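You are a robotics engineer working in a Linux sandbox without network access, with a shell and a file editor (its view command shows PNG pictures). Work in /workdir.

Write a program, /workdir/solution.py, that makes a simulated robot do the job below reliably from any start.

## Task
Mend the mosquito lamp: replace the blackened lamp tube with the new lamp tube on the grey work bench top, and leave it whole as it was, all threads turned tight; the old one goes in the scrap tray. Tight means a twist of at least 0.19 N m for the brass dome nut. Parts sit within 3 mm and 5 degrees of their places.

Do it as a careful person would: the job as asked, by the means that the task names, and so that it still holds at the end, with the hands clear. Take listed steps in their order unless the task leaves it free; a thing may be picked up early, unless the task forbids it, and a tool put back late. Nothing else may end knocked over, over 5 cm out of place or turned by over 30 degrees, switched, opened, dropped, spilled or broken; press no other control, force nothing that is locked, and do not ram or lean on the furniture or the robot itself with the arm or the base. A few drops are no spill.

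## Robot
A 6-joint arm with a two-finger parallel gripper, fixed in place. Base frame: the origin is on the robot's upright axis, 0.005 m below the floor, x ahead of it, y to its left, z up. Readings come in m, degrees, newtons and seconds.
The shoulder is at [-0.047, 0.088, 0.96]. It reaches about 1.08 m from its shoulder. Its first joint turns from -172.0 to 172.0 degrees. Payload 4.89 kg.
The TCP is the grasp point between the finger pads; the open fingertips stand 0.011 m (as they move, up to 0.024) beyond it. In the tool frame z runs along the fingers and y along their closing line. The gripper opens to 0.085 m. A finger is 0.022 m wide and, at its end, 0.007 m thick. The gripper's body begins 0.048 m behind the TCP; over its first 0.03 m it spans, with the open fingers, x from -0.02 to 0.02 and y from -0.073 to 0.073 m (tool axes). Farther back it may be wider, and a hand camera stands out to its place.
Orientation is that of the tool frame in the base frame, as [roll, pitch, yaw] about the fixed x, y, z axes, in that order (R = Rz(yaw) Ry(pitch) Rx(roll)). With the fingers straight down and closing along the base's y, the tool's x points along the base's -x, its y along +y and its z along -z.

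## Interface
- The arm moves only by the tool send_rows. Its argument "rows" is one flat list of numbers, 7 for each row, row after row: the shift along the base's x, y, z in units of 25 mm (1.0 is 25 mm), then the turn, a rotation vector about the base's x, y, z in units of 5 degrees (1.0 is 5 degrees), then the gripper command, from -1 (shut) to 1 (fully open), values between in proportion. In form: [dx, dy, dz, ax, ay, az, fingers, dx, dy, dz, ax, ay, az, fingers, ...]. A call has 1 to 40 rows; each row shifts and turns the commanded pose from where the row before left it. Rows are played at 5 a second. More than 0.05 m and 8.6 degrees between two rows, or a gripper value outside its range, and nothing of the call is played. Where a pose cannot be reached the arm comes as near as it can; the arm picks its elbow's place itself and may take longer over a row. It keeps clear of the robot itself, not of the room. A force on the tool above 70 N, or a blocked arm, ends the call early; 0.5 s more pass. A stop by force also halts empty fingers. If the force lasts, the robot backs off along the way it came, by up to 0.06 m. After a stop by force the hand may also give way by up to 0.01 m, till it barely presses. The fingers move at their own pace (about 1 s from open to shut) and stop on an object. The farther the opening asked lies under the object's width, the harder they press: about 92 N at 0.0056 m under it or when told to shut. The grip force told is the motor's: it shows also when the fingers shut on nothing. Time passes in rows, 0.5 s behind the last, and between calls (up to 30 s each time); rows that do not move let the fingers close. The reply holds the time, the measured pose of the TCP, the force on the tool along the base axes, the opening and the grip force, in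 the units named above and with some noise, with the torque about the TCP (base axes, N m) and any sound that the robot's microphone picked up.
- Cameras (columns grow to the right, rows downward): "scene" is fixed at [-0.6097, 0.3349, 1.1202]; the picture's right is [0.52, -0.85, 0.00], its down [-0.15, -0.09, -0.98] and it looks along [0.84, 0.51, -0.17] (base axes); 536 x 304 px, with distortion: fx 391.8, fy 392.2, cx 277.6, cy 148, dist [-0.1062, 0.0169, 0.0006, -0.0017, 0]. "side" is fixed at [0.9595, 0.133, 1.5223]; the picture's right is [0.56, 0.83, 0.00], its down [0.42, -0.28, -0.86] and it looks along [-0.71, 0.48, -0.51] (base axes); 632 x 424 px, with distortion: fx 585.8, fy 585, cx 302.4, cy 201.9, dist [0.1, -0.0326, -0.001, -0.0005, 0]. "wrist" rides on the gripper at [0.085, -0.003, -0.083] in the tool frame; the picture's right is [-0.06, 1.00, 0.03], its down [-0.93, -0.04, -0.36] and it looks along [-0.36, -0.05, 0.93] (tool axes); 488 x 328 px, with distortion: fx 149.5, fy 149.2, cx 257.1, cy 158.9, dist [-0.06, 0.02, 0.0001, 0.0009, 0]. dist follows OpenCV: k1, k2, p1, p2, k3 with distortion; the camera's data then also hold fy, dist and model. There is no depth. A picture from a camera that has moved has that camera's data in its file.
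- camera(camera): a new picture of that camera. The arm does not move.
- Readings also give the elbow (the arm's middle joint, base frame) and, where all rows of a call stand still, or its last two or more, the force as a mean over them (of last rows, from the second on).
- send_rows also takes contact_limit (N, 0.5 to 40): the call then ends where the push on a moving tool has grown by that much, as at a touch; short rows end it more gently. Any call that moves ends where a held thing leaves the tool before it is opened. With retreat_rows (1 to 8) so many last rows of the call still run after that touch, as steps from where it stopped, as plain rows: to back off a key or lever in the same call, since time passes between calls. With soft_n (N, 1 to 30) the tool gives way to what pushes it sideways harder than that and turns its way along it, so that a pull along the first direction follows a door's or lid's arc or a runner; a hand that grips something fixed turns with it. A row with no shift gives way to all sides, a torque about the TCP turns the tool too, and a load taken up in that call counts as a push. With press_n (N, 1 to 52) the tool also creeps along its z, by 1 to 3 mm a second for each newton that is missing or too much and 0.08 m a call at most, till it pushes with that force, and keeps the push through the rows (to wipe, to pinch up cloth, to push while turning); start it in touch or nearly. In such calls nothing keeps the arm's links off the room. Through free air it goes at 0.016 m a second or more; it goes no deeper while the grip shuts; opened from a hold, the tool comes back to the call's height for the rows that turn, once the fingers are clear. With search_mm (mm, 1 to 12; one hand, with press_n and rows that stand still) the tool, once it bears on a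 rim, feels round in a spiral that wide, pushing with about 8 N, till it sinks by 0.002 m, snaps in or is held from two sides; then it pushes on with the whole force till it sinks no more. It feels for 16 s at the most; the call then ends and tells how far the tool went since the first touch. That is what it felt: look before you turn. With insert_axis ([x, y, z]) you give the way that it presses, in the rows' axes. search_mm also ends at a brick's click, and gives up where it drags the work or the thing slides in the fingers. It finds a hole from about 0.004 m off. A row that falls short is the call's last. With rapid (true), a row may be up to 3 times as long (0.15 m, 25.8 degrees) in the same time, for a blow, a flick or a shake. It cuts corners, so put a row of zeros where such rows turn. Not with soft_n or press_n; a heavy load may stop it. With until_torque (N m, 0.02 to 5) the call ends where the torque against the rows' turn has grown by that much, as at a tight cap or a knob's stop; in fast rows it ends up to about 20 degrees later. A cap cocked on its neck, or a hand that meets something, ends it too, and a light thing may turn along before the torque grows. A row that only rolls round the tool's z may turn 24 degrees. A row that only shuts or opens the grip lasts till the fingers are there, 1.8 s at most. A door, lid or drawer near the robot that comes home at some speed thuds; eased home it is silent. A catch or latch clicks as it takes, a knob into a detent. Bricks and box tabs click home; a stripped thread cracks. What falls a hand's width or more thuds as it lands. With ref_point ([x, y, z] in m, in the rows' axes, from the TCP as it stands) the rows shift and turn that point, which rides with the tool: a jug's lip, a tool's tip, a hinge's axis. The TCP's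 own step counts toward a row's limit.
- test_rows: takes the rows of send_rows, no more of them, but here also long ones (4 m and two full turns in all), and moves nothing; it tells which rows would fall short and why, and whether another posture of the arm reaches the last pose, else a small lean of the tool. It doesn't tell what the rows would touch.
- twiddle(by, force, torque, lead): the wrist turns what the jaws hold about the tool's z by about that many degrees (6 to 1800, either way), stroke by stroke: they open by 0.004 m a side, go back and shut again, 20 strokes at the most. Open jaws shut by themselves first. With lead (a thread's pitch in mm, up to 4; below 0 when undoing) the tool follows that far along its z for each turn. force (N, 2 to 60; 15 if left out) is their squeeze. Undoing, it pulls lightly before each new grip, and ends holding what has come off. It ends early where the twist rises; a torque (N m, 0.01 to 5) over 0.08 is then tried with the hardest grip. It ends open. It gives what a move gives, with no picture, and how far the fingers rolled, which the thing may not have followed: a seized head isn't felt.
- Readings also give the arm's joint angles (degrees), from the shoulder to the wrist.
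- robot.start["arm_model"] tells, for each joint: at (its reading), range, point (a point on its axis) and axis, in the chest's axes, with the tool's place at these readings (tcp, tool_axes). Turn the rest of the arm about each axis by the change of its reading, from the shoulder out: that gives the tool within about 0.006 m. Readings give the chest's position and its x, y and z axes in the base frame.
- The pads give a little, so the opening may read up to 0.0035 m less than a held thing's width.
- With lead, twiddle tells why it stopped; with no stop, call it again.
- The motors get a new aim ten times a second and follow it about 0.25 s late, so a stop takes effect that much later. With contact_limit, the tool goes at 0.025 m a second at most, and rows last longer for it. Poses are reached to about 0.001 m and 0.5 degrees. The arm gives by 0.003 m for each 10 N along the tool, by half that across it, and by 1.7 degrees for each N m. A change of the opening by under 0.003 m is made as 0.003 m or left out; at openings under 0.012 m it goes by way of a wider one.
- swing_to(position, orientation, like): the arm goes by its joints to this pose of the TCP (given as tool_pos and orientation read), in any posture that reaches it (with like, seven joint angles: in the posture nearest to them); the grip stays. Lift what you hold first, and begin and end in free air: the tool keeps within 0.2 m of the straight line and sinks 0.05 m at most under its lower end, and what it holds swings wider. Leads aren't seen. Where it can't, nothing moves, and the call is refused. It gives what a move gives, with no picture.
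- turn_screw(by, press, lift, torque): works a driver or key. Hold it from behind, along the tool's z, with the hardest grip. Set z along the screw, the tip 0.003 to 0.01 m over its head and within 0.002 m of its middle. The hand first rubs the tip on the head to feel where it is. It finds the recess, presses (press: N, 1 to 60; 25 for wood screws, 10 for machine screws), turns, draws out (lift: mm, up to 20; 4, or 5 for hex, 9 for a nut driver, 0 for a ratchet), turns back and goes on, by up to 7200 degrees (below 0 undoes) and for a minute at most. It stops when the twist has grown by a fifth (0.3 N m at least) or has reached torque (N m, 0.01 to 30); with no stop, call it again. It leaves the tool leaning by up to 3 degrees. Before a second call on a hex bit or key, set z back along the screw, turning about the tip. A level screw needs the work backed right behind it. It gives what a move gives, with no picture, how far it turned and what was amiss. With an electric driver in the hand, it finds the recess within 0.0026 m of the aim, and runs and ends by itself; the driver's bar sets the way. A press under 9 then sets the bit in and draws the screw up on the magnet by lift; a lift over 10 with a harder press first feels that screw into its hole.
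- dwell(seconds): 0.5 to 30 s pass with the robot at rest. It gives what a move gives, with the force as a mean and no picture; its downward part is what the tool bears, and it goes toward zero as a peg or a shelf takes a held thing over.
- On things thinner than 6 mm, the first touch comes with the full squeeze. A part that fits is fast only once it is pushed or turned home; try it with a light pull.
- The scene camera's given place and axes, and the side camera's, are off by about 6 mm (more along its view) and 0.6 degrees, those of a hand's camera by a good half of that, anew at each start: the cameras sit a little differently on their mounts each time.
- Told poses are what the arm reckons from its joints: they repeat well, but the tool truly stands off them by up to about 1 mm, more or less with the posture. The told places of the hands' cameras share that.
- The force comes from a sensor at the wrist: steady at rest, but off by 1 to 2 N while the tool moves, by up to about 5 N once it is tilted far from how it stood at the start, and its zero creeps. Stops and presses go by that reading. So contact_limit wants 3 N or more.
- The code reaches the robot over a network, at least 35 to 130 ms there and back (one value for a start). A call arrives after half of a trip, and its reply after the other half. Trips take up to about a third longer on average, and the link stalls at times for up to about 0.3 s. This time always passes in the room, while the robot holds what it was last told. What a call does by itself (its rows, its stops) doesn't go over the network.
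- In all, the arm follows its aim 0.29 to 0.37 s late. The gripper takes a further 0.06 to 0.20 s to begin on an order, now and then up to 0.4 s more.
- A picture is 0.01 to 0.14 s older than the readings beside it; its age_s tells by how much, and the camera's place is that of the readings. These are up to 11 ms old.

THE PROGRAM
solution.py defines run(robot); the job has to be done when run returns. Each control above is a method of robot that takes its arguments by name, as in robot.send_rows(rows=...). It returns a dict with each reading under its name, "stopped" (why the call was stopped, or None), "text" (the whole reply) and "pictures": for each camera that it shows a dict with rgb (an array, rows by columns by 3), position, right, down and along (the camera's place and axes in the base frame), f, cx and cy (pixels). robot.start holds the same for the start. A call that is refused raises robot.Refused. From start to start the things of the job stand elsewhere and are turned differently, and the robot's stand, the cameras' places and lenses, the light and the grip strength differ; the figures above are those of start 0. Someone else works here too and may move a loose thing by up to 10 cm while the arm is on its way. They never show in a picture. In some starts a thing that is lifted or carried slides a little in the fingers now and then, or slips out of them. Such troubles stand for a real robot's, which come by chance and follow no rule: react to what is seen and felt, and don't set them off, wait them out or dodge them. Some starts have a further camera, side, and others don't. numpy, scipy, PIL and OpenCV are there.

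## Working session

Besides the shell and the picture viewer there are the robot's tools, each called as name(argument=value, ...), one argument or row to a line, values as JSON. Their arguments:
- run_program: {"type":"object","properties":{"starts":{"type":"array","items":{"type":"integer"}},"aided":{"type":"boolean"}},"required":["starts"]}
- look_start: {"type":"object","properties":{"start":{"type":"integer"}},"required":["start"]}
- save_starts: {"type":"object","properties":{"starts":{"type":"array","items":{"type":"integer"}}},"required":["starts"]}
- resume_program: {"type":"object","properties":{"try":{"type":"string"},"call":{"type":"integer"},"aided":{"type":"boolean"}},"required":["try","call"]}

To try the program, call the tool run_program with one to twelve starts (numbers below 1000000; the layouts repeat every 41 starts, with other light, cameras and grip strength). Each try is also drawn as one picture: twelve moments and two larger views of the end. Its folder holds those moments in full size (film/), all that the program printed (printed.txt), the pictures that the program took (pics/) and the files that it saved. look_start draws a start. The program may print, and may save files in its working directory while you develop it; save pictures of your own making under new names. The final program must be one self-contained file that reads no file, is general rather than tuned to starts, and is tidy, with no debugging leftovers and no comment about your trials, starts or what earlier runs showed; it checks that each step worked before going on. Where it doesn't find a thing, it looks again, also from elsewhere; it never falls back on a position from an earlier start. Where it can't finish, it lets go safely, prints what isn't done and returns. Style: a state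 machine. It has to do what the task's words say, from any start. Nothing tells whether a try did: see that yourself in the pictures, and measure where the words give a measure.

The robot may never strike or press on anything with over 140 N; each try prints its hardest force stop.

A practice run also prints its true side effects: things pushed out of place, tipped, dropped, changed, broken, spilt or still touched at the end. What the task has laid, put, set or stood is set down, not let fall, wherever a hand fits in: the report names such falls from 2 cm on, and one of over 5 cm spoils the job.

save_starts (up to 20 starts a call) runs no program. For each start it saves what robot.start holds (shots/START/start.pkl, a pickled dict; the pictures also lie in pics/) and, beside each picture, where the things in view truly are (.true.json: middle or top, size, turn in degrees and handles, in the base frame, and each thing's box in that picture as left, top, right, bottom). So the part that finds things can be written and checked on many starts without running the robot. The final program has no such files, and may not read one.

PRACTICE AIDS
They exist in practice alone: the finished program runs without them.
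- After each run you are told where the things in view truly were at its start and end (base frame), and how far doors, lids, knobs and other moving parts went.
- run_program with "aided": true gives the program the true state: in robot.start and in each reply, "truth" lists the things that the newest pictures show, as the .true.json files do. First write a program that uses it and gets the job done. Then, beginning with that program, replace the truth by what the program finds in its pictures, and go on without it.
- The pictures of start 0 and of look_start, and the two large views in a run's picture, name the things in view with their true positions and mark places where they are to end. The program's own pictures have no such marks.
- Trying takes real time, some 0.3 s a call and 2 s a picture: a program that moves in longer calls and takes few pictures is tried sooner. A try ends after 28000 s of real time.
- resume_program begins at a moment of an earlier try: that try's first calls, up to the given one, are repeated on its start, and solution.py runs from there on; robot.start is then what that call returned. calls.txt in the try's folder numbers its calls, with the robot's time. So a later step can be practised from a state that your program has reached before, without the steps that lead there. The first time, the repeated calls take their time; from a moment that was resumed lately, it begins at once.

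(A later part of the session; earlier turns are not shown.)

```bash
cd /workdir && cat src/j_job.py
```

```text
# ---------------------------------------------------------------- the nut

STROKE = 270.0          # degrees that the wrist turns the nut in one go
LAST_ARC = 22           # degrees that it turns the snug nut before the lamp is looked at again
SNUG = 0.1              # N m
TIGHT = 0.3             # N m, aimed at
TIGHT_ENOUGH = 0.26     # N m, the 0.19 asked for and a margin for the sensor


class Wrench:
    """Turns the nut on its rod. Every grip on it also tells where the lamp's axis is."""

    def __init__(self, arm, scene, hand):
        self.arm, self.scene, self.hand = arm, scene, hand

    @property
    def rise(self):
        return self.scene.seats[self.scene.nut][2] - NUT_SEAT

    def set_rise(self, rise):
        self.scene.seats[self.scene.nut] = (NUT_SEAT + np.clip(rise, 0, THREAD)) * UP
        self.scene.place_lamp(self.scene.base.pose)

    def pose(self, turned):
        """The tool pose at the nut, with the fingertips well clear of the roof."""
        scene = self.scene
        tips = scene.base.to_world(NUT_SEAT * UP) + max(0.007, self.rise + NUT_GRIP.tips) * UP
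        return downward(tips + fingertip(NUT_WIDTH) * UP, self.arm.facing_out(tips) + turned)

    def approach(self, turned):
        self.arm.opening = NUT_WIDTH + LEEWAY
        self.hand.go_over(self.pose(turned))
        self.scene.track_lamp(self.scene.look())
        self.hand.move(self.pose(turned), step=0.002, contact_limit=4)

    def grip(self, turned):
        arm = self.arm
        if arm.opening < NUT_WIDTH:
            arm.fingers(NUT_WIDTH + LEEWAY)
        self.hand.move(Pose(self.pose(turned).p, arm.aim.R), step=0.005)
        swing = turned + arm.reach.posture(arm.aim)[1]
        if abs(swing) > 10:
            arm.roll(swing, 23)
        arm.settle(self.pose(turned))
        self.hand.close_on(self.scene.nut, NUT_WIDTH * self.scene.scale)
        self.feel_axis()

    def feel_axis(self):
        across, base = unit(flat(self.arm.pose.R[:, 1])), self.scene.base.pose
        self.scene.place_lamp(base.shifted(across * (across @ (self.arm.pose.p - base.p))))

    def bear_down(self, newtons):
        self.hand.move(self.arm.aim.shifted((self.arm.force[2] - newtons) * self.arm.GIVE[2] * UP), step=0.002, rest=2)

    def centre(self, turned=-45):
        self.approach(turned + 90)
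        self.grip(turned + 90)
        self.grip(turned)

    def undo(self):
        """Unscrews the nut and lifts it off."""
        arm, scene = self.arm, self.scene
        self.centre()
        arm.fingers(0.0)
        self.bear_down(15)
        arm.roll(30, 4)
        self.bear_down(0)
        for _ in range(14):
            self.grip(-STROKE / 2)
            self.bear_down(2)
            arm.roll(STROKE, 15)
            self.feel_axis()
            self.set_rise(self.rise + LEAD * STROKE / 360)
            if self.rise > 0.75 * THREAD and self.comes_off():
                return
        raise Trouble("the nut does not come off")

    def comes_off(self):
        self.arm.wait()
        self.bear_down(0)
        if not self.hand.lift(self.scene.nut, self.scene.nut.pose, pull=4):
            return False
        self.arm.fingers(NUT_WIDTH - 2 * SQUEEZE)
        self.set_rise(THREAD)
        return True

    def run_down(self):
        """Turns the nut on till it is snug. Returns whether it has come all the way down to the roof."""
        arm, early_stops = self.arm, 0
        self.centre()
        for _ in range(14):
            self.grip(STROKE / 2)
            self.bear_down(8)
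            stopped = arm.roll(-STROKE, 8, until_torque=SNUG)
            self.feel_axis()
            self.set_rise(self.rise - LEAD * (STROKE / 2 + arm.reach.posture(arm.pose)[1]) / 360)
            if stopped and self.rise < THREAD / 3:
                return True
            early_stops += bool(stopped)
            if early_stops > 1:
                break
        return False

    def tighten(self, turned, press):
        """Turns the snug nut on by small steps, bearing down to keep the lamp still.

        Returns the highest twist that the nut bore for two steps running."""
        arm = self.arm
        zero, twists, borne = arm.twist, [0.0], 0.0
        self.centre(turned)
        arm.fingers(0.0)
        self.bear_down(press)
        self.bear_down(press)
        while borne < TIGHT and len(twists) <= LAST_ARC / 2:
            arm.roll(-2, 2)
            twists.append(arm.twist - zero)
            borne = max(borne, min(twists[-2:]))
        self.hand.let_go()
        return borne


# ---------------------------------------------------------------- the job

class Repair:
    """The state machine. Each state does one step, checks it and returns the next state."""

    TRIES = 6

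    def __init__(self, robot):
        self.arm = Arm(robot)
        self.scene = Scene(self.arm)
        self.hand = Hand(self.arm, self.scene)
        self.wrench = Wrench(self.arm, self.scene, self.hand)
        self.mishaps = (Trouble, ValueError, robot.Refused)
        self.views = []
        self.scrapped = False
        self.twist = 0.0
        self.step_back = {self.measure_lamp: self.find_lamp, self.tighten_nut: self.run_nut_down}

    def run(self):
        state, upset, failures = self.find_lamp, False, Counter()
        while state:
            try:
                if upset:
                    self.recover()
                state, upset = state(), False
            except self.mishaps as trouble:
                print(f"{state.__name__}: {trouble}")
                failures[state] += 1
                if failures[state] >= self.TRIES:
                    self.give_up()
                    return
                state, upset = self.step_back.get(state, state), True

    def empty_hand(self):
        """Sets down what is still held. Returns the thing that has left the fingers instead, if there is one."""
        hand, thing = self.hand, self.hand.held
        self.arm.wait()
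        if thing and self.arm.squeeze > 3 and hand.lift(thing, self.arm.pose @ hand.hold, pull=10):
            hand.set_down(thing.side if hand.hold.tilt < 120 else STANDING)
            return None
        hand.let_go()
        return thing

    def recover(self):
        """Brings about what every state starts from: an empty hand over things whose places are known."""
        scene, lost = self.scene, self.empty_hand()
        if lost:
            lost.pose = upright(scene.under(lost.middle), lost.pose.yaw)
            scene.fallen.add(lost)
            scene.locate(lost)
        if scene.bench:
            scene.locate(scene.base)

    def give_up(self):
        scene = self.scene
        try:
            self.empty_hand()
        except self.mishaps:
            self.hand.put_down_anyhow()
        undone = [f"the {part.name} is not on the lamp"
                  for part in (scene.new_tube, scene.cage, scene.roof, scene.nut) if part not in scene.mounted]
        if not self.scrapped:
            undone.append("the blackened tube is not in the scrap tray")
        if self.twist < TIGHT_ENOUGH:
            undone.append("the dome nut is not tightened")
        print("Not done: " + "; ".join(undone or ["the last check of the lamp"]))

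    def find_lamp(self):
        """Sweeps the camera over the bench, then circles the likeliest place till that stays the likeliest."""
        scene = self.scene
        ahead, views = bearing(self.arm.robot.start["tool_pos"]), []
        for bearings in ((-36, -12, 12, 36), (60, 85), (-60, -85)):
            views += [scene.look_from(0.7 * heading(ahead + aside), OVERVIEW + 0.06) for aside in bearings]
            middle = scene.under(0.76 * heading(ahead + np.mean(bearings)))
            scene.calibration.grey = bench_grey(views, lattice(middle, 0.55, 0, 0.01).reshape(-1, 3))
            lamp = scene.likeliest_lamp(views, middle)
            for _ in range(3 if lamp else 0):
                spot = scene.under(lamp.middle)
                self.views = scene.wide_views(spot, 0.2) + views
                lamp = scene.likeliest_lamp(self.views, spot) or lamp
                if span(lamp.middle - spot) < 0.1 and credit(lamp, self.views) > CREDIBLE:
                    scene.level = lamp.pose.p[2]
                    scene.place_lamp(lamp.pose, lamp.size)
                    return self.measure_lamp
        raise Trouble("the lamp is not to be found")

    def measure_lamp(self):
        """Views from all sides give the lamp's place and size and the camera's mount; a touch gives the height."""
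        arm, scene, hand = self.arm, self.scene, self.hand
        close = scene.close_views(scene.base.pose.p, (-135, -45, 45, 135))
        lamp, searches = scene.lamp, (16, 12, 10, 8, 6, 4, 3, 2, 2)
        for views in (close[1:3], close):
            lamp = fit(lamp, self.views[:6] + views, leeway(lift=0.01, size=0.04), searches=searches, calibrate=True)
        if min(credit(lamp, [view]) for view in close) < PLAUSIBLE:
            scene.calibration.mount = np.zeros(6)
            raise Trouble("the lamp is not where it was seen")
        scene.level = lamp.pose.p[2]
        scene.place_lamp(lamp.pose, lamp.size + 0.006)

        arm.opening = 0.045
        plate = scene.roof.to_world(PLATE[1] * UP) + fingertip(arm.opening) * UP
        facing = arm.facing_out(plate)
        pose = downward(plate, facing + wrap(lamp.pose.yaw + 90 - facing, 180))
        hand.go_over(pose)
        scene.confirm(scene.base, scene.look())
        hand.move(pose.shifted(0.024 * UP), **WARY)
        if not hand.touch(0.046):
            raise Trouble("the fingers did not find the lamp's roof")
        error = (arm.pose.p[2] - plate[2]) * UP
        hand.move(hand.raised(pose))
        scene.calibration.mount[:3] += close[0].told.R.T @ error
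        scene.level += error[2]
        scene.place_lamp(lamp.pose.shifted(error))
        self.views += close
        return self.survey_bench

    def survey_bench(self):
        """Finds the new tube, the tray and the free room on the bench."""
        scene, centre = self.scene, self.scene.base.pose.p
        views, self.views = self.views or scene.wide_views(centre, 0.3) + scene.wide_views(centre, 0.12), []
        scene.calibration.grey = bench_grey(views, lattice(centre, 0.16, 0, 0.005).reshape(-1, 3))
        for thing in (scene.tray, scene.new_tube):
            found = guesses(thing, views, centre, 0.45, scene.others(thing))
            if not found:
                raise Trouble(f"the {thing.name} is not to be seen")
            thing.pose = found[0].pose
            scene.locate(thing)
        scene.bench = Bench(views, centre, scene.others())
        return self.remove_nut

    def remove_nut(self):
        if self.scene.nut in self.scene.mounted:
            self.wrench.undo()
            self.hand.set_down()
        return self.remove_roof

    def remove(self, part, grip):
        if part in self.scene.mounted:
            self.hand.take(part, self.hand.grips(part, grip))
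            self.hand.set_down()

    def remove_roof(self):
        self.remove(self.scene.roof, ROOF_GRIP)
        return self.remove_cage

    def remove_cage(self):
        self.remove(self.scene.cage, CAGE_GRIP)
        return self.tell_tubes_apart

    def tell_tubes_apart(self):
        """The blackened tube is the one whose glass is much darker just over the foot than higher up."""
        scene = self.scene
        sockets = [np.array([side * SOCKET_X, 0, BASE_TOP + 0.0005]) for side in (1, -1)]
        broadside = wrap(scene.base.pose.yaw + 90 - self.arm.facing_out(scene.base.pose.p), 180)
        views = []
        for turns, back in (((-20, 20), 0.07), ((-50, 0, 50), 0.12)):
            views += scene.close_views(scene.base.pose.p, broadside + np.array(turns), back)
            scene.track_lamp(views[-1])
            soot = [np.mean([sootiness(view, scene.base, socket) for view in views]) for socket in sockets]
            if abs(soot[0] - soot[1]) > 0.3:
                bad, good = sockets if soot[0] > soot[1] else sockets[::-1]
                scene.seats.update({scene.old_tube: bad, scene.new_tube: bad, scene.sound_tube: good})
                scene.mounted |= {scene.old_tube, scene.sound_tube}
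                scene.place_lamp(scene.base.pose)
                return self.scrap_old_tube
        raise Trouble("neither tube looks blackened")

    def find_standing(self, part):
        """Finds a loose part. If it has toppled, takes it by its top with a leaning hand and stands it up.

        One that lies too cramped for that is first laid on a free place."""
        scene, hand = self.scene, self.hand
        grips = {scene.cage: (CAGE_BY_END, CAGE_BY_WALL), scene.nut: (NUT_GRIP,)}.get(part, (TUBE_GRIP, TUBE_PINCH))

        def options(lying, pitches=(-35, 55)):
            return [option for grip in grips for option in hand.grips(lying, grip, pitches)]

        def ease(lying):
            return top_mark(options(lying))

        scene.locate(part)
        if not part.lies:
            return
        if part is scene.cage:
            part.pose = max(part, part.at(part.pose.turned(180 * UP, part.middle)), key=ease).pose
        from_above = options(part, (-110, -90, -70, 70, 90, 110))
        if top_mark(from_above) > ease(part) + 0.04:
            hand.take(part, from_above)
            hand.set_down(part.side, ease)
            scene.locate(part)
        hand.take(part, options(part))
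        hand.set_down()
        scene.locate(part)

    def scrap_old_tube(self):
        scene, hand, tube = self.scene, self.hand, self.scene.old_tube
        covered = scene.tray_cover() > 0.06
        if tube not in scene.mounted:
            self.scrapped = covered
            if self.scrapped:
                return self.fit_new_tube
            self.find_standing(tube)
        hand.take(tube, hand.grips(tube, TUBE_GRIP))
        hand.lay_in_tray()
        return self.scrap_old_tube

    def refit(self, part, grips, seating, yaws=(0,)):
        """Puts a part on the lamp by the first of its grips.

        A part that stands too cramped for that is first fetched to a free place, by any grip and a leaning hand."""
        scene, hand = self.scene, self.hand
        for pitches in (range(-35, 36, 5), ()):
            self.find_standing(part)
            if part in scene.mounted:
                return
            direct = hand.grips(part, grips[0], goals=[scene.seat(part, yaw) for yaw in yaws])
            leaning = [option for grip in grips for option in hand.grips(part, grip, pitches)]
            if top_mark(leaning) <= top_mark(direct) + 0.02:
                break
            hand.take(part, leaning)
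            hand.set_down()
        hand.take(part, direct)
        hand.mount(yaws, seating)

    def fit_new_tube(self):
        self.refit(self.scene.new_tube, (TUBE_GRIP, TUBE_PINCH), TUBE_SEATING, (0, 180))
        return self.fit_cage

    def fit_cage(self):
        self.refit(self.scene.cage, (CAGE_GRIP,), CAGE_SEATING)
        return self.fit_roof

    def fit_roof(self):
        self.refit(self.scene.roof, (ROOF_GRIP, ROOF_ANY_WAY), ROOF_SEATING)
        return self.fit_nut

    def fit_nut(self):
        self.refit(self.scene.nut, (NUT_GRIP,), NUT_SEATING, NUT_GRIP.yaws)
        return self.run_nut_down

    def run_nut_down(self):
        """A nut that binds on its way down, or never takes, is taken off again and put on anew."""
        if self.scene.nut not in self.scene.mounted:
            return self.fit_nut
        home = self.wrench.run_down()
        self.hand.let_go()
        if not home:
            self.wrench.undo()
            raise Trouble("the nut does not run down its thread")
        return self.tighten_nut

    def tighten_nut(self):
        """The pads hold best on the nut's flats, so each try goes on from where the last one ended."""
        scene, press = self.scene, 16.0
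        for tries in range(6):
            yaw = scene.base.pose.yaw
            self.twist = self.wrench.tighten(-tries * LAST_ARC, press)
            scene.locate(scene.base)
            if self.twist >= TIGHT_ENOUGH:
                return self.inspect
            if abs(wrap(scene.base.pose.yaw - yaw)) > 3:
                press = min(press + 12, 40)
        raise Trouble("the nut does not get tight")

    def inspect(self):
        scene = self.scene
        view = scene.look()
        for part in (scene.roof, scene.nut):
            scene.confirm(part, view)
        self.hand.move(self.hand.raised(self.arm.aim, OVERVIEW))
        print(f"The lamp is mended; its nut took a twist of {self.twist:.2f} N m.")
        return None


def run(robot):
    Repair(robot).run()
```

```bash
cd /workdir && cat src/e_view.py src/f_fit.py src/g_search.py
```

```text
# ---------------------------------------------------------------- pictures

def sample(image, pixels):
    """Values of an image at pixel positions of any shape."""
    spots = np.asarray(pixels, np.float32).reshape(-1, 2)
    padded = np.resize(spots, (len(spots) // 1024 + 1, 1024, 2))
    values = cv2.remap(image, padded, None, cv2.INTER_LINEAR, borderMode=cv2.BORDER_REPLICATE)
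    return values.reshape((-1,) + image.shape[2:])[:len(spots)].reshape(pixels.shape[:-1] + image.shape[2:])


def ramp(values, low, high):
    return np.clip((values - low) / (high - low), 0, 1).astype(np.float32)


def blur(image, sigma):
    return cv2.GaussianBlur(image, (0, 0), sigma)


@dataclass
class Calibration:
    """What is learnt about the hand camera: how it sits off its told place, and how it shows grey."""
    mount: np.ndarray = field(default_factory=lambda: np.zeros(6))
    grey: np.ndarray = field(default_factory=lambda: np.ones(3))


class View:
    """A picture of the hand camera."""

    def __init__(self, picture, tool, gap, calibration):
        self.rgb = picture["rgb"].astype(np.float32)
        axes = np.column_stack([picture["right"], picture["down"], picture["along"]])
        self.told = Pose(np.array(picture["position"]), Rotation.from_matrix(axes).as_matrix())
        self.focal = np.array([picture["f"], picture.get("fy", picture["f"])])
        self.centre = np.array([picture["cx"], picture["cy"]])
        self.distortion = picture.get("dist", np.zeros(5))
        self.calibration = calibration
        self.hand = Thing("hand", gripper(round(gap, 3)), pose=tool)
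        self.clear = self._clear_of_hand()
        self.slopes = np.dstack(np.gradient(np.log(self.rgb.min(axis=2) + 60))[::-1])
        self.overexposed = ramp(self.rgb.min(axis=2), 236, 246)
        self.bleached = ramp(self.rgb.max(axis=2), 236, 246)

    @property
    def camera(self):
        mount = self.calibration.mount
        return self.told @ Pose(mount[:3], turn(mount[3:]))

    def pixels(self, points):
        local = self.camera.inverse().apply(points)
        x, y = np.moveaxis(local[..., :2] / np.maximum(local[..., 2:], 1e-3), -1, 0)
        k1, k2, p1, p2, k3 = self.distortion
        r2 = np.minimum(x * x + y * y, 3.5)
        gain = 1 + r2 * (k1 + r2 * (k2 + r2 * k3)) + 2 * np.clip(p1 * y + p2 * x, -0.02, 0.02)
        return np.stack([x * gain + p2 * r2, y * gain + p1 * r2], axis=-1) * self.focal + self.centre

    def _clear_of_hand(self):
        clear = np.zeros(self.rgb.shape[:2], np.float32)
        clear[1:-1, 1:-1] = 1
        for solid in self.hand.solids:
            outline = cv2.convexHull(self.pixels(self.hand.to_world(solid.corners)).round().astype(np.int32))
            cv2.fillConvexPoly(clear, outline, 0)
        return cv2.erode(clear, np.ones((7, 7)))

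    def shows(self, pixels):
        return sample(self.clear, pixels) > 0.99

    def balanced(self, sigma):
        """The smoothed picture without the bench's tint, which fades toward white by itself."""
        rgb = blur(self.rgb, sigma)
        return rgb / self.calibration.grey.astype(np.float32) ** ramp(rgb.min(axis=2, keepdims=True), 252, 224)

    def tints(self, sigma):
        """Redness and blueness against the bench's grey, and the brightness."""
        rgb = self.balanced(sigma) + 12
        return np.log(rgb[..., 0] / rgb[..., 1]), np.log(rgb[..., 2] / rgb[..., 1]), rgb.mean(axis=2)

    def roughness(self):
        shade = np.log(self.rgb.mean(axis=2) + 40)
        return blur(np.abs(blur(shade, 0.9) - blur(shade, 1.8)), 1.0)

    def colour(self, name):
        """How much each pixel looks like a colour, from 0 to 1."""
        if name == "any":
            return np.float32(1 - self.bare())
        red, blue, bright = self.tints(0.8)
        hue, depth = np.degrees(np.arctan2(blue, red)), np.hypot(red, blue)
        if name.endswith("violet"):
            unclipped = ramp(self.rgb[..., 1], 252, 240)
            like = ramp(blue, 0.035, 0.08) * ramp(depth, 0.4, 0.28) * ramp(red, -0.1, -0.04) * unclipped
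        elif name.endswith("green"):
            like = ramp(abs(wrap(hue + 135)), 35, 22) * ramp(depth, 0.035, 0.09)
        elif name == "brass":
            like = ramp(abs(wrap(hue + 65)), 40, 25) * ramp(depth, 0.08, 0.18) * ramp(depth, 1.1, 0.8)
            like = np.maximum(like, self.bleached * cv2.morphologyEx(like, cv2.MORPH_CLOSE, np.ones((13, 13))))
        else:
            like = ramp(abs(wrap(hue + 15)), 35, 25) * ramp(red, 0.22, 0.45)
        return np.maximum(like, ramp(bright, 65, 40)) if name.startswith("black") else like

    def bare(self):
        """How surely each pixel shows the bare bench top; an overexposed one may show any pale thing."""
        red, blue, bright = self.tints(1.2)
        clipped = blur(self.rgb, 1.2).max(axis=2) > 245
        off = np.hypot(red, 0.6 * (blue + 0.02 * ramp(bright, 180, 80)))
        plain = (off < 0.04 + 0.04 * clipped) & (self.roughness() < 0.008) & (bright > 30) & (self.clear > 0)
        labels, count = ndimage.label(ndimage.binary_opening(plain, iterations=2))
        areas = np.bincount(labels.ravel())
        greys = np.bincount(labels[off < 0.018], minlength=count + 1)
        keep = (areas > 150) & (greys > 0.3 * areas) & (np.arange(count + 1) > 0)
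        return ndimage.binary_dilation(keep[labels], iterations=2) * (1 - 0.48 * self.overexposed)


def bench_grey(views, spots):
    """The commonest colour of the smooth, bright places among some spots at about bench height."""
    found = []
    for view in views:
        pixels = view.pixels(spots)
        rgb = sample(blur(view.rgb, 1.5), pixels)
        smooth = view.shows(pixels) & (sample(view.roughness(), pixels) < 0.005)
        found.append(rgb[smooth & (rgb.min(axis=1) > 90) & (rgb.max(axis=1) < 248)])
    shades = np.vstack(found + [np.ones((1, 3))])
    shades = shades[::len(shades) // 1500 + 1]
    shades /= shades.mean(axis=1, keepdims=True)
    alike = np.linalg.norm(shades[:, None] - shades, axis=2) < 0.012
    return shades[alike[np.argmax(alike.sum(axis=1))]].mean(axis=0)


# ---------------------------------------------------------------- fitting outlines to pictures

def hidden(points, view, things):
    """Which of the points a view can't show because of the things."""
    eye = view.camera.p
    points = points + 0.003 * unit(eye - points)
    return np.any([np.zeros(len(points), bool)] + [thing.hides(eye, points, 0.001) for thing in things], axis=0)


class Edges:
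    """A thing's edges that a view should show, each matched to the picture's nearest clear edge."""

    def __init__(self, thing, view, others, search):
        eye = view.camera.p
        points, steps, weight = map(np.concatenate, zip(*(solid.edges(thing.to_own(eye)) for solid in thing.solids)))
        world = thing.to_world(points)
        pixels = view.pixels(world)
        keep = view.shows(pixels) & ~thing.hides(eye, world, -0.0002) & ~hidden(world, view, others)
        self.view, self.points, pixels = view, points[keep], pixels[keep]
        along = view.pixels(thing.to_world(self.points + steps[keep])) - pixels
        self.length = weight[keep] * np.minimum(np.linalg.norm(along, axis=1), 6)
        along = unit(along)
        self.normal = along[:, ::-1] * (1, -1)

        offsets = np.arange(-search - 1.5, search + 1.6, 0.5)
        line = pixels[:, None] + offsets[:, None] * self.normal[:, None]
        profile = np.mean([sample(view.rgb, line + k * along[:, None]) for k in (-1, 0, 1)], axis=0)
        slope = (profile[:, 2:] - profile[:, :-2]) / (profile.mean(axis=1, keepdims=True) + 60)
        shade = slope.mean(axis=2, keepdims=True)
        strength = np.sqrt(shade[..., 0] ** 2 + 3 * np.sum((slope - shade) ** 2, axis=2))
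        strength = ndimage.convolve1d(strength, [0.25, 0.5, 0.25], axis=1, mode="nearest")
        before, here, after = strength[:, :-2], strength[:, 1:-1], strength[:, 2:]
        shift = offsets[2:-2] + 0.25 * (after - before) / np.maximum(2 * here - before - after, 1e-6)
        clarity = (here > before) * (here >= after) * here ** 2 / (here ** 2 + 0.04 ** 2)
        best = np.arange(len(pixels)), np.argmax(clarity * here ** 0.3 * np.exp(-(shift / search) ** 2), axis=1)
        self.shift, self.clarity = np.clip(shift[best], -search, search), clarity[best]
        self.target = np.sum(pixels * self.normal, axis=1) + self.shift

    def misses(self, thing):
        return self.target - np.sum(self.view.pixels(thing.to_world(self.points)) * self.normal, axis=1)


def agreement(thing, views, others=()):
    """The share of a thing's edges that the pictures bear out."""
    found = [Edges(thing, view, others, 2.0) for view in views]
    borne = sum(np.sum(e.length * e.clarity * np.exp(-(e.shift / 1.2) ** 2)) for e in found)
    return float(borne / (20 + sum(e.length.sum() for e in found)))


def slid_onto_edges(thing, views, others):
    """The thing, slid along the bench to where its edges meet the most contrast, with a mark for that."""
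    shifts = lattice(0 * UP, 0.02, 0, 0.002).reshape(-1, 1, 3)
    marks, length = 0.0, 20.0
    for view in views:
        edges = Edges(thing, view, others, 1.0)
        slopes = sample(view.slopes, view.pixels(thing.to_world(edges.points[::2]) + shifts))
        contrast = np.sum(slopes * edges.normal[::2], axis=2) ** 2
        marks, length = marks + contrast / (contrast + 0.03 ** 2) @ edges.length[::2], length + edges.length[::2].sum()
    return marks.max() / length, thing.at(thing.pose.shifted(shifts[np.argmax(marks), 0]))


def likeness(thing, views, others=()):
    """The share of a thing's face in the pictures that has its colour; what glare has bleached counts in part."""
    inner = thing.to_world(np.vstack([0.25 * solid.middle + 0.75 * solid.points for solid in thing.solids]))
    values = []
    for view in views:
        pixels = view.pixels(inner)
        shown = view.shows(pixels) & ~hidden(inner, view, others)
        values += list(sample(np.maximum(view.colour(thing.colour), 0.25 * view.bleached), pixels)[shown])
    return float(np.sum(values) / (len(values) + 5))


def leeway(shift=0.01, lift=0.0, tilt=0.0, yaw=20.0, size=0.0, stretch=0.0):
    """How far each of a thing's nine figures may be off before a fit."""
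    return np.array([shift, shift, lift, tilt, tilt, yaw, size, stretch, stretch])


def fit(thing, views, doubt, others=(), searches=(6, 4, 3, 2, 2), frame=None, calibrate=False):
    """A copy of the thing, moved along and about a frame's axes onto its edges in the pictures.

    With calibrate, the camera's mount is corrected at the same time."""
    calibration, frame = views[0].calibration, frame or upright(thing.middle, 0)
    doubt = np.concatenate([doubt, np.repeat([0.004, 0.5], 3) * calibrate])
    state = np.concatenate([np.zeros(9), calibration.mount])
    free = np.flatnonzero(doubt)

    def place(values):
        calibration.mount = values[9:].copy()
        return replace(thing, pose=thing.pose.turned(frame.R @ values[3:6], frame.p).shifted(frame.R @ values[:3]),
                       size=thing.size * (1 + values[6] + np.array([values[7], values[8], 0.0])))

    def misses(values, found):
        placed = place(values)
        return np.concatenate([edges.misses(placed) for edges in found])

    for search in searches:
        found = [Edges(place(state), view, others, search) for view in views]
        trust = np.concatenate([edges.length * edges.clarity for edges in found]) / search ** 2
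        miss = misses(state, found)
        slopes = np.column_stack([(miss - misses(state + 0.01 * np.diag(doubt)[k], found)) / 0.01 for k in free])
        step = np.zeros(len(free))
        for softness in (1.0, 0.6, 0.4, 0.3):
            weight = trust / (1 + ((miss - slopes @ step) / (softness * search)) ** 2) ** 2
            step = np.linalg.solve(slopes.T * weight @ slopes + np.eye(len(free)),
                                   slopes.T * weight @ miss - state[free] / doubt[free])
        state[free] += step * doubt[free]
    return place(state)


CREDIBLE = 0.42         # the credit that a sighting needs
PLAUSIBLE = 0.26        # the credit that will do where the thing is expected
CLEARLY = 0.08          # by how much another place has to beat the expected one


def glare(thing, views):
    """How far a thing fades into an overexposed bench in the pictures, from 0 to 1. Only pale things do."""
    if thing.solids not in (TUBE, NUT):
        return 0.0
    return float(np.mean([sample(cv2.blur(view.overexposed, (45, 45)), view.pixels(thing.middle)) for view in views]))


def credit(thing, views, others=()):
    """How well the pictures bear a thing out by its edges and its colour, allowing for what glare hides."""
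    faded = glare(thing, views)
    edges = agreement(thing, views, others) * (1 + faded)
    return edges * min(1.0, 0.5 + 2 * likeness(thing, views, others) + faded / 2)


def best_fit(starts, views, doubt, others=(), searches=(6, 4, 3, 2, 2)):
    """The most credible fit from several starts and from places beside it, with its credit."""
    score, found = 0.0, None
    for _ in range(4):
        fits = [fit(start, views, doubt, others, searches) for start in starts]
        scores = [credit(fitted, views, others) for fitted in fits]
        if max(scores, default=0) < score + 0.01:
            break
        score, found = max(scores), fits[np.argmax(scores)]
        hop = 0.2 * span(np.ptp(found.corners, axis=0)) / np.sqrt(2)
        start = starts[np.argmax(scores)]
        starts = [start.at(found.pose.shifted(hop * heading(found.pose.yaw + angle)).at_height(start.pose.p[2]))
                  for angle in (0, 90, 180, 270)]
    return score, found


# ---------------------------------------------------------------- searching the bench

def lattice(centre, radius, height, step):
    """A block of points that stands on a spot, as an array of shape (nx, ny, nz, 3)."""
    across = np.arange(-round(radius / step), round(radius / step) + 1) * step
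    return centre + np.stack(np.meshgrid(across, across, np.arange(0, height + step / 2, step), indexing="ij"), axis=-1)


def peaks(scores, apart):
    """The cells where a map of scores is highest within its neighbourhood, the best first."""
    cells = np.argwhere((scores == ndimage.maximum_filter(scores, apart)) & (scores > 0.05))
    return sorted(map(tuple, cells), key=lambda cell: -scores[cell])


def guesses(thing, views, centre, radius, others, side=STANDING):
    """The thing at its likeliest places near a spot on the bench, judged by its colour in all views."""
    rest = thing.resting(side)
    corners = thing.at(rest).corners
    extent, height = np.hypot(*corners.T[:2]).max() + 0.02, corners[:, 2].max()
    step = 0.008 if extent > 0.075 else 0.004
    points = lattice(centre, radius + extent, height, step)
    votes, voters = np.zeros(points.shape[:3], np.float32), np.full(points.shape[:3], 0.5, np.float32)
    for view in views:
        pixels = view.pixels(points)
        shown = view.shows(pixels)
        votes += shown * sample(view.colour(thing.colour), pixels)
        voters += shown
    votes = (votes / voters) ** 2
    for other in others:
        likely = votes > 0.05
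        votes[likely] *= other.distance(points[likely]) > 0.004

    offsets = lattice(np.zeros(3), extent, height, step)
    rim, width = len(offsets) // 2, len(points) - len(offsets) + 1

    def mean_vote(chosen):
        cells = np.random.default_rng(0).permutation(np.argwhere(chosen.reshape(offsets.shape[:3])))[:150]
        return sum(votes[i:i + width, j:j + width, k] for i, j, k in cells) / len(cells)

    yaws, scores = range(0, 180, 15), []
    for yaw in yaws:
        distance = thing.at(upright(0 * UP, yaw) @ rest).distance(offsets.reshape(-1, 3))
        scores.append(mean_vote(distance < step / 4) - mean_vote((distance > 0.007) & (distance < 0.018)))
    way = np.argmax(scores, axis=0)
    return [thing.at(upright(points[i + rim, j + rim, 0], yaws[way[i, j]]) @ rest)
            for i, j in peaks(np.max(scores, axis=0), 7)[:40]]


def lamp_poses(views, centre, radius, count=3):
    """The likeliest poses of the whole lamp: a light nut amid a green roof over a dark body, in every view."""
    spots, patch = (lattice(middle, half, 0, 0.005)[:, :, 0] for middle, half in ((centre, radius), (0 * UP, 0.07)))

    def share(plan, yaw, x, half):
        inside = np.all(abs(patch @ turn(yaw * UP) - (x, 0, 0))[..., :2] < half, axis=2)
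        return np.maximum(cv2.filter2D(plan, -1, inside / inside.sum()), 0)

    yaws, scores = range(0, 180, 15), 0
    for view in views:
        dark = view.colour("black or green")
        body, roof, nut = (sample(0.6 + (image - 0.6) * view.clear, view.pixels(spots + z * UP))
                           for image, z in ((dark, BASE_TOP), (view.colour("green"), ROOF_SEAT + PLATE[1]),
                                            (1 - dark, NUT_SEAT + NUT_HEIGHT / 2)))
        shares = [[share(body, yaw, 0, (0.055, 0.035)), share(nut, yaw, 0, 0.008),
                   share(roof, yaw, 0.036, (0.012, 0.018)), share(roof, yaw, -0.036, (0.012, 0.018))] for yaw in yaws]
        scores = scores + np.log((np.array(shares) + 0.2) / 0.8).sum(axis=1)
    return [upright(spots[cell], yaws[np.argmax(scores[:, cell[0], cell[1]])])
            for cell in peaks(np.exp(scores.max(axis=0)), 9)[:count]]


def convex_cover(mask):
    cover = np.zeros(mask.shape, np.uint8)
    cv2.fillConvexPoly(cover, cv2.convexHull(np.argwhere(mask)[:, ::-1].astype(np.int32)), 1)
    return cover > 0


class Bench:
    """A map of the bench: where its top is bare, and how high the clutter on it may reach."""

    STEP = 0.008

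    def __init__(self, views, centre, known):
        points = lattice(centre, 0.52, 0.264, self.STEP)
        self.spots = points[:, :, 0]
        masks = [view.bare() for view in views]
        votes = sum(sample(mask, view.pixels(self.spots)) for view, mask in zip(views, masks))
        voters = sum(self._shown(view, known) for view in views)
        labels, _ = ndimage.label(ndimage.binary_opening((votes > 1.5) & (votes > 0.45 * voters), np.ones((3, 3))))
        self.bare = np.isin(labels, labels[self.distance(centre) < 0.14]) & (labels > 0)
        if not self.bare.any():
            raise Trouble("the bench top is not to be seen")
        self.top = convex_cover(self.bare)

        free = sum(self._seen_through(points, view, mask) for view, mask in zip(views, masks))
        behind = self.near_bare(self.spots - 0.25 * unit(flat(centre))) > 0.5
        suspect = ndimage.binary_erosion(convex_cover(self.bare | behind), iterations=3)
        suspect &= ~ndimage.binary_dilation(self.covered(known), iterations=2)
        taken = np.logical_and.accumulate(free < 0.7, axis=2) & suspect[..., None]
        self.views, self.cluttered = views, taken[..., 0].astype(np.float32)
        beyond_shadows = self.depth(~self.covered(known)) > 0.06
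        taken &= ndimage.binary_propagation(taken[..., 0] & beyond_shadows, mask=taken[..., 0])[..., None]
        self.clutter = points[taken & ~ndimage.binary_erosion(taken)]

    def _cells(self, points):
        return (points - self.spots[0, 0])[..., 1::-1] / self.STEP

    def _shown(self, view, things):
        unseen = hidden(self.spots.reshape(-1, 3), view, things).reshape(self.spots.shape[:2])
        return view.shows(view.pixels(self.spots)) & ~unseen

    def near_bare(self, points):
        return sample(np.pad(ndimage.binary_dilation(self.bare), 1).astype(np.float32), self._cells(points) + 1)

    def _seen_through(self, points, view, mask):
        """Which of the points a view has looked through at the bare top."""
        eye = view.camera.p
        ends = eye + (points - eye) * (eye[2] - self.spots[0, 0, 2]) / np.maximum(eye[2] - points[..., 2:], 0.001)
        return sample(mask, view.pixels(points)) * self.near_bare(ends)

    def distance(self, point):
        return np.linalg.norm((self.spots - point)[..., :2], axis=2)

    def depth(self, mask):
        """How far each spot lies within an area."""
        return (ndimage.distance_transform_edt(np.pad(mask, 1))[1:-1, 1:-1] - 0.5).astype(np.float32) * self.STEP

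    def covered(self, things):
        cover = np.zeros(self.spots.shape[:2], np.uint8)
        for thing in things:
            cv2.fillConvexPoly(cover, cv2.convexHull(self._cells(thing.corners).round().astype(np.int32)), 1)
        return cover > 0

    def margins(self, thing, others, side):
        """For each yaw, how much bare top there would be all round a thing that rested on each spot."""
        half = np.ptp(thing.at(thing.resting(side)).corners, axis=0) / 2 + self.STEP / 3
        room, patch = self.depth(self.bare & ~self.covered(others)), lattice(0 * UP, 0.08, 0, self.STEP)[:, :, 0]
        return {yaw: cv2.erode(room, np.all(abs(patch @ turn(yaw * UP)) < half, axis=2).astype(np.uint8))
                for yaw in range(0, 180, 15)}

    def is_clutter(self, sighting):
        """Whether a sighting is of a piece of clutter that has the same colour."""
        return sample(self.cluttered, self._cells(sighting.middle)) > 0.2 and likeness(sighting, self.views) > 0.15

    def rule_out(self, thing):
        self.bare &= ~self.covered([thing])

    def looks_taken(self, thing, view, hiding):
        """Whether a new view shows something coloured in a thing's place."""
        place = self.covered([thing]) & ndimage.binary_erosion(self._shown(view, hiding), iterations=2)
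        colours = sample(view.balanced(1.2), view.pixels(self.spots))[place]
        return np.sum(np.ptp(colours, axis=1) > 20) > 3


def sootiness(view, base, socket):
    """By how much (as a logarithm) the glass of the tube in a socket is darker low down than in its middle."""
    def brightness(low, high):
        spots = [socket + (0, y, z) for y in either(0.0065) for z in np.linspace(low, high, 6)]
        return np.log(np.median(sample(view.rgb, view.pixels(base.to_world(spots)))) + 15)
    return brightness(0.052, 0.066) - brightness(0.026, 0.038)
```

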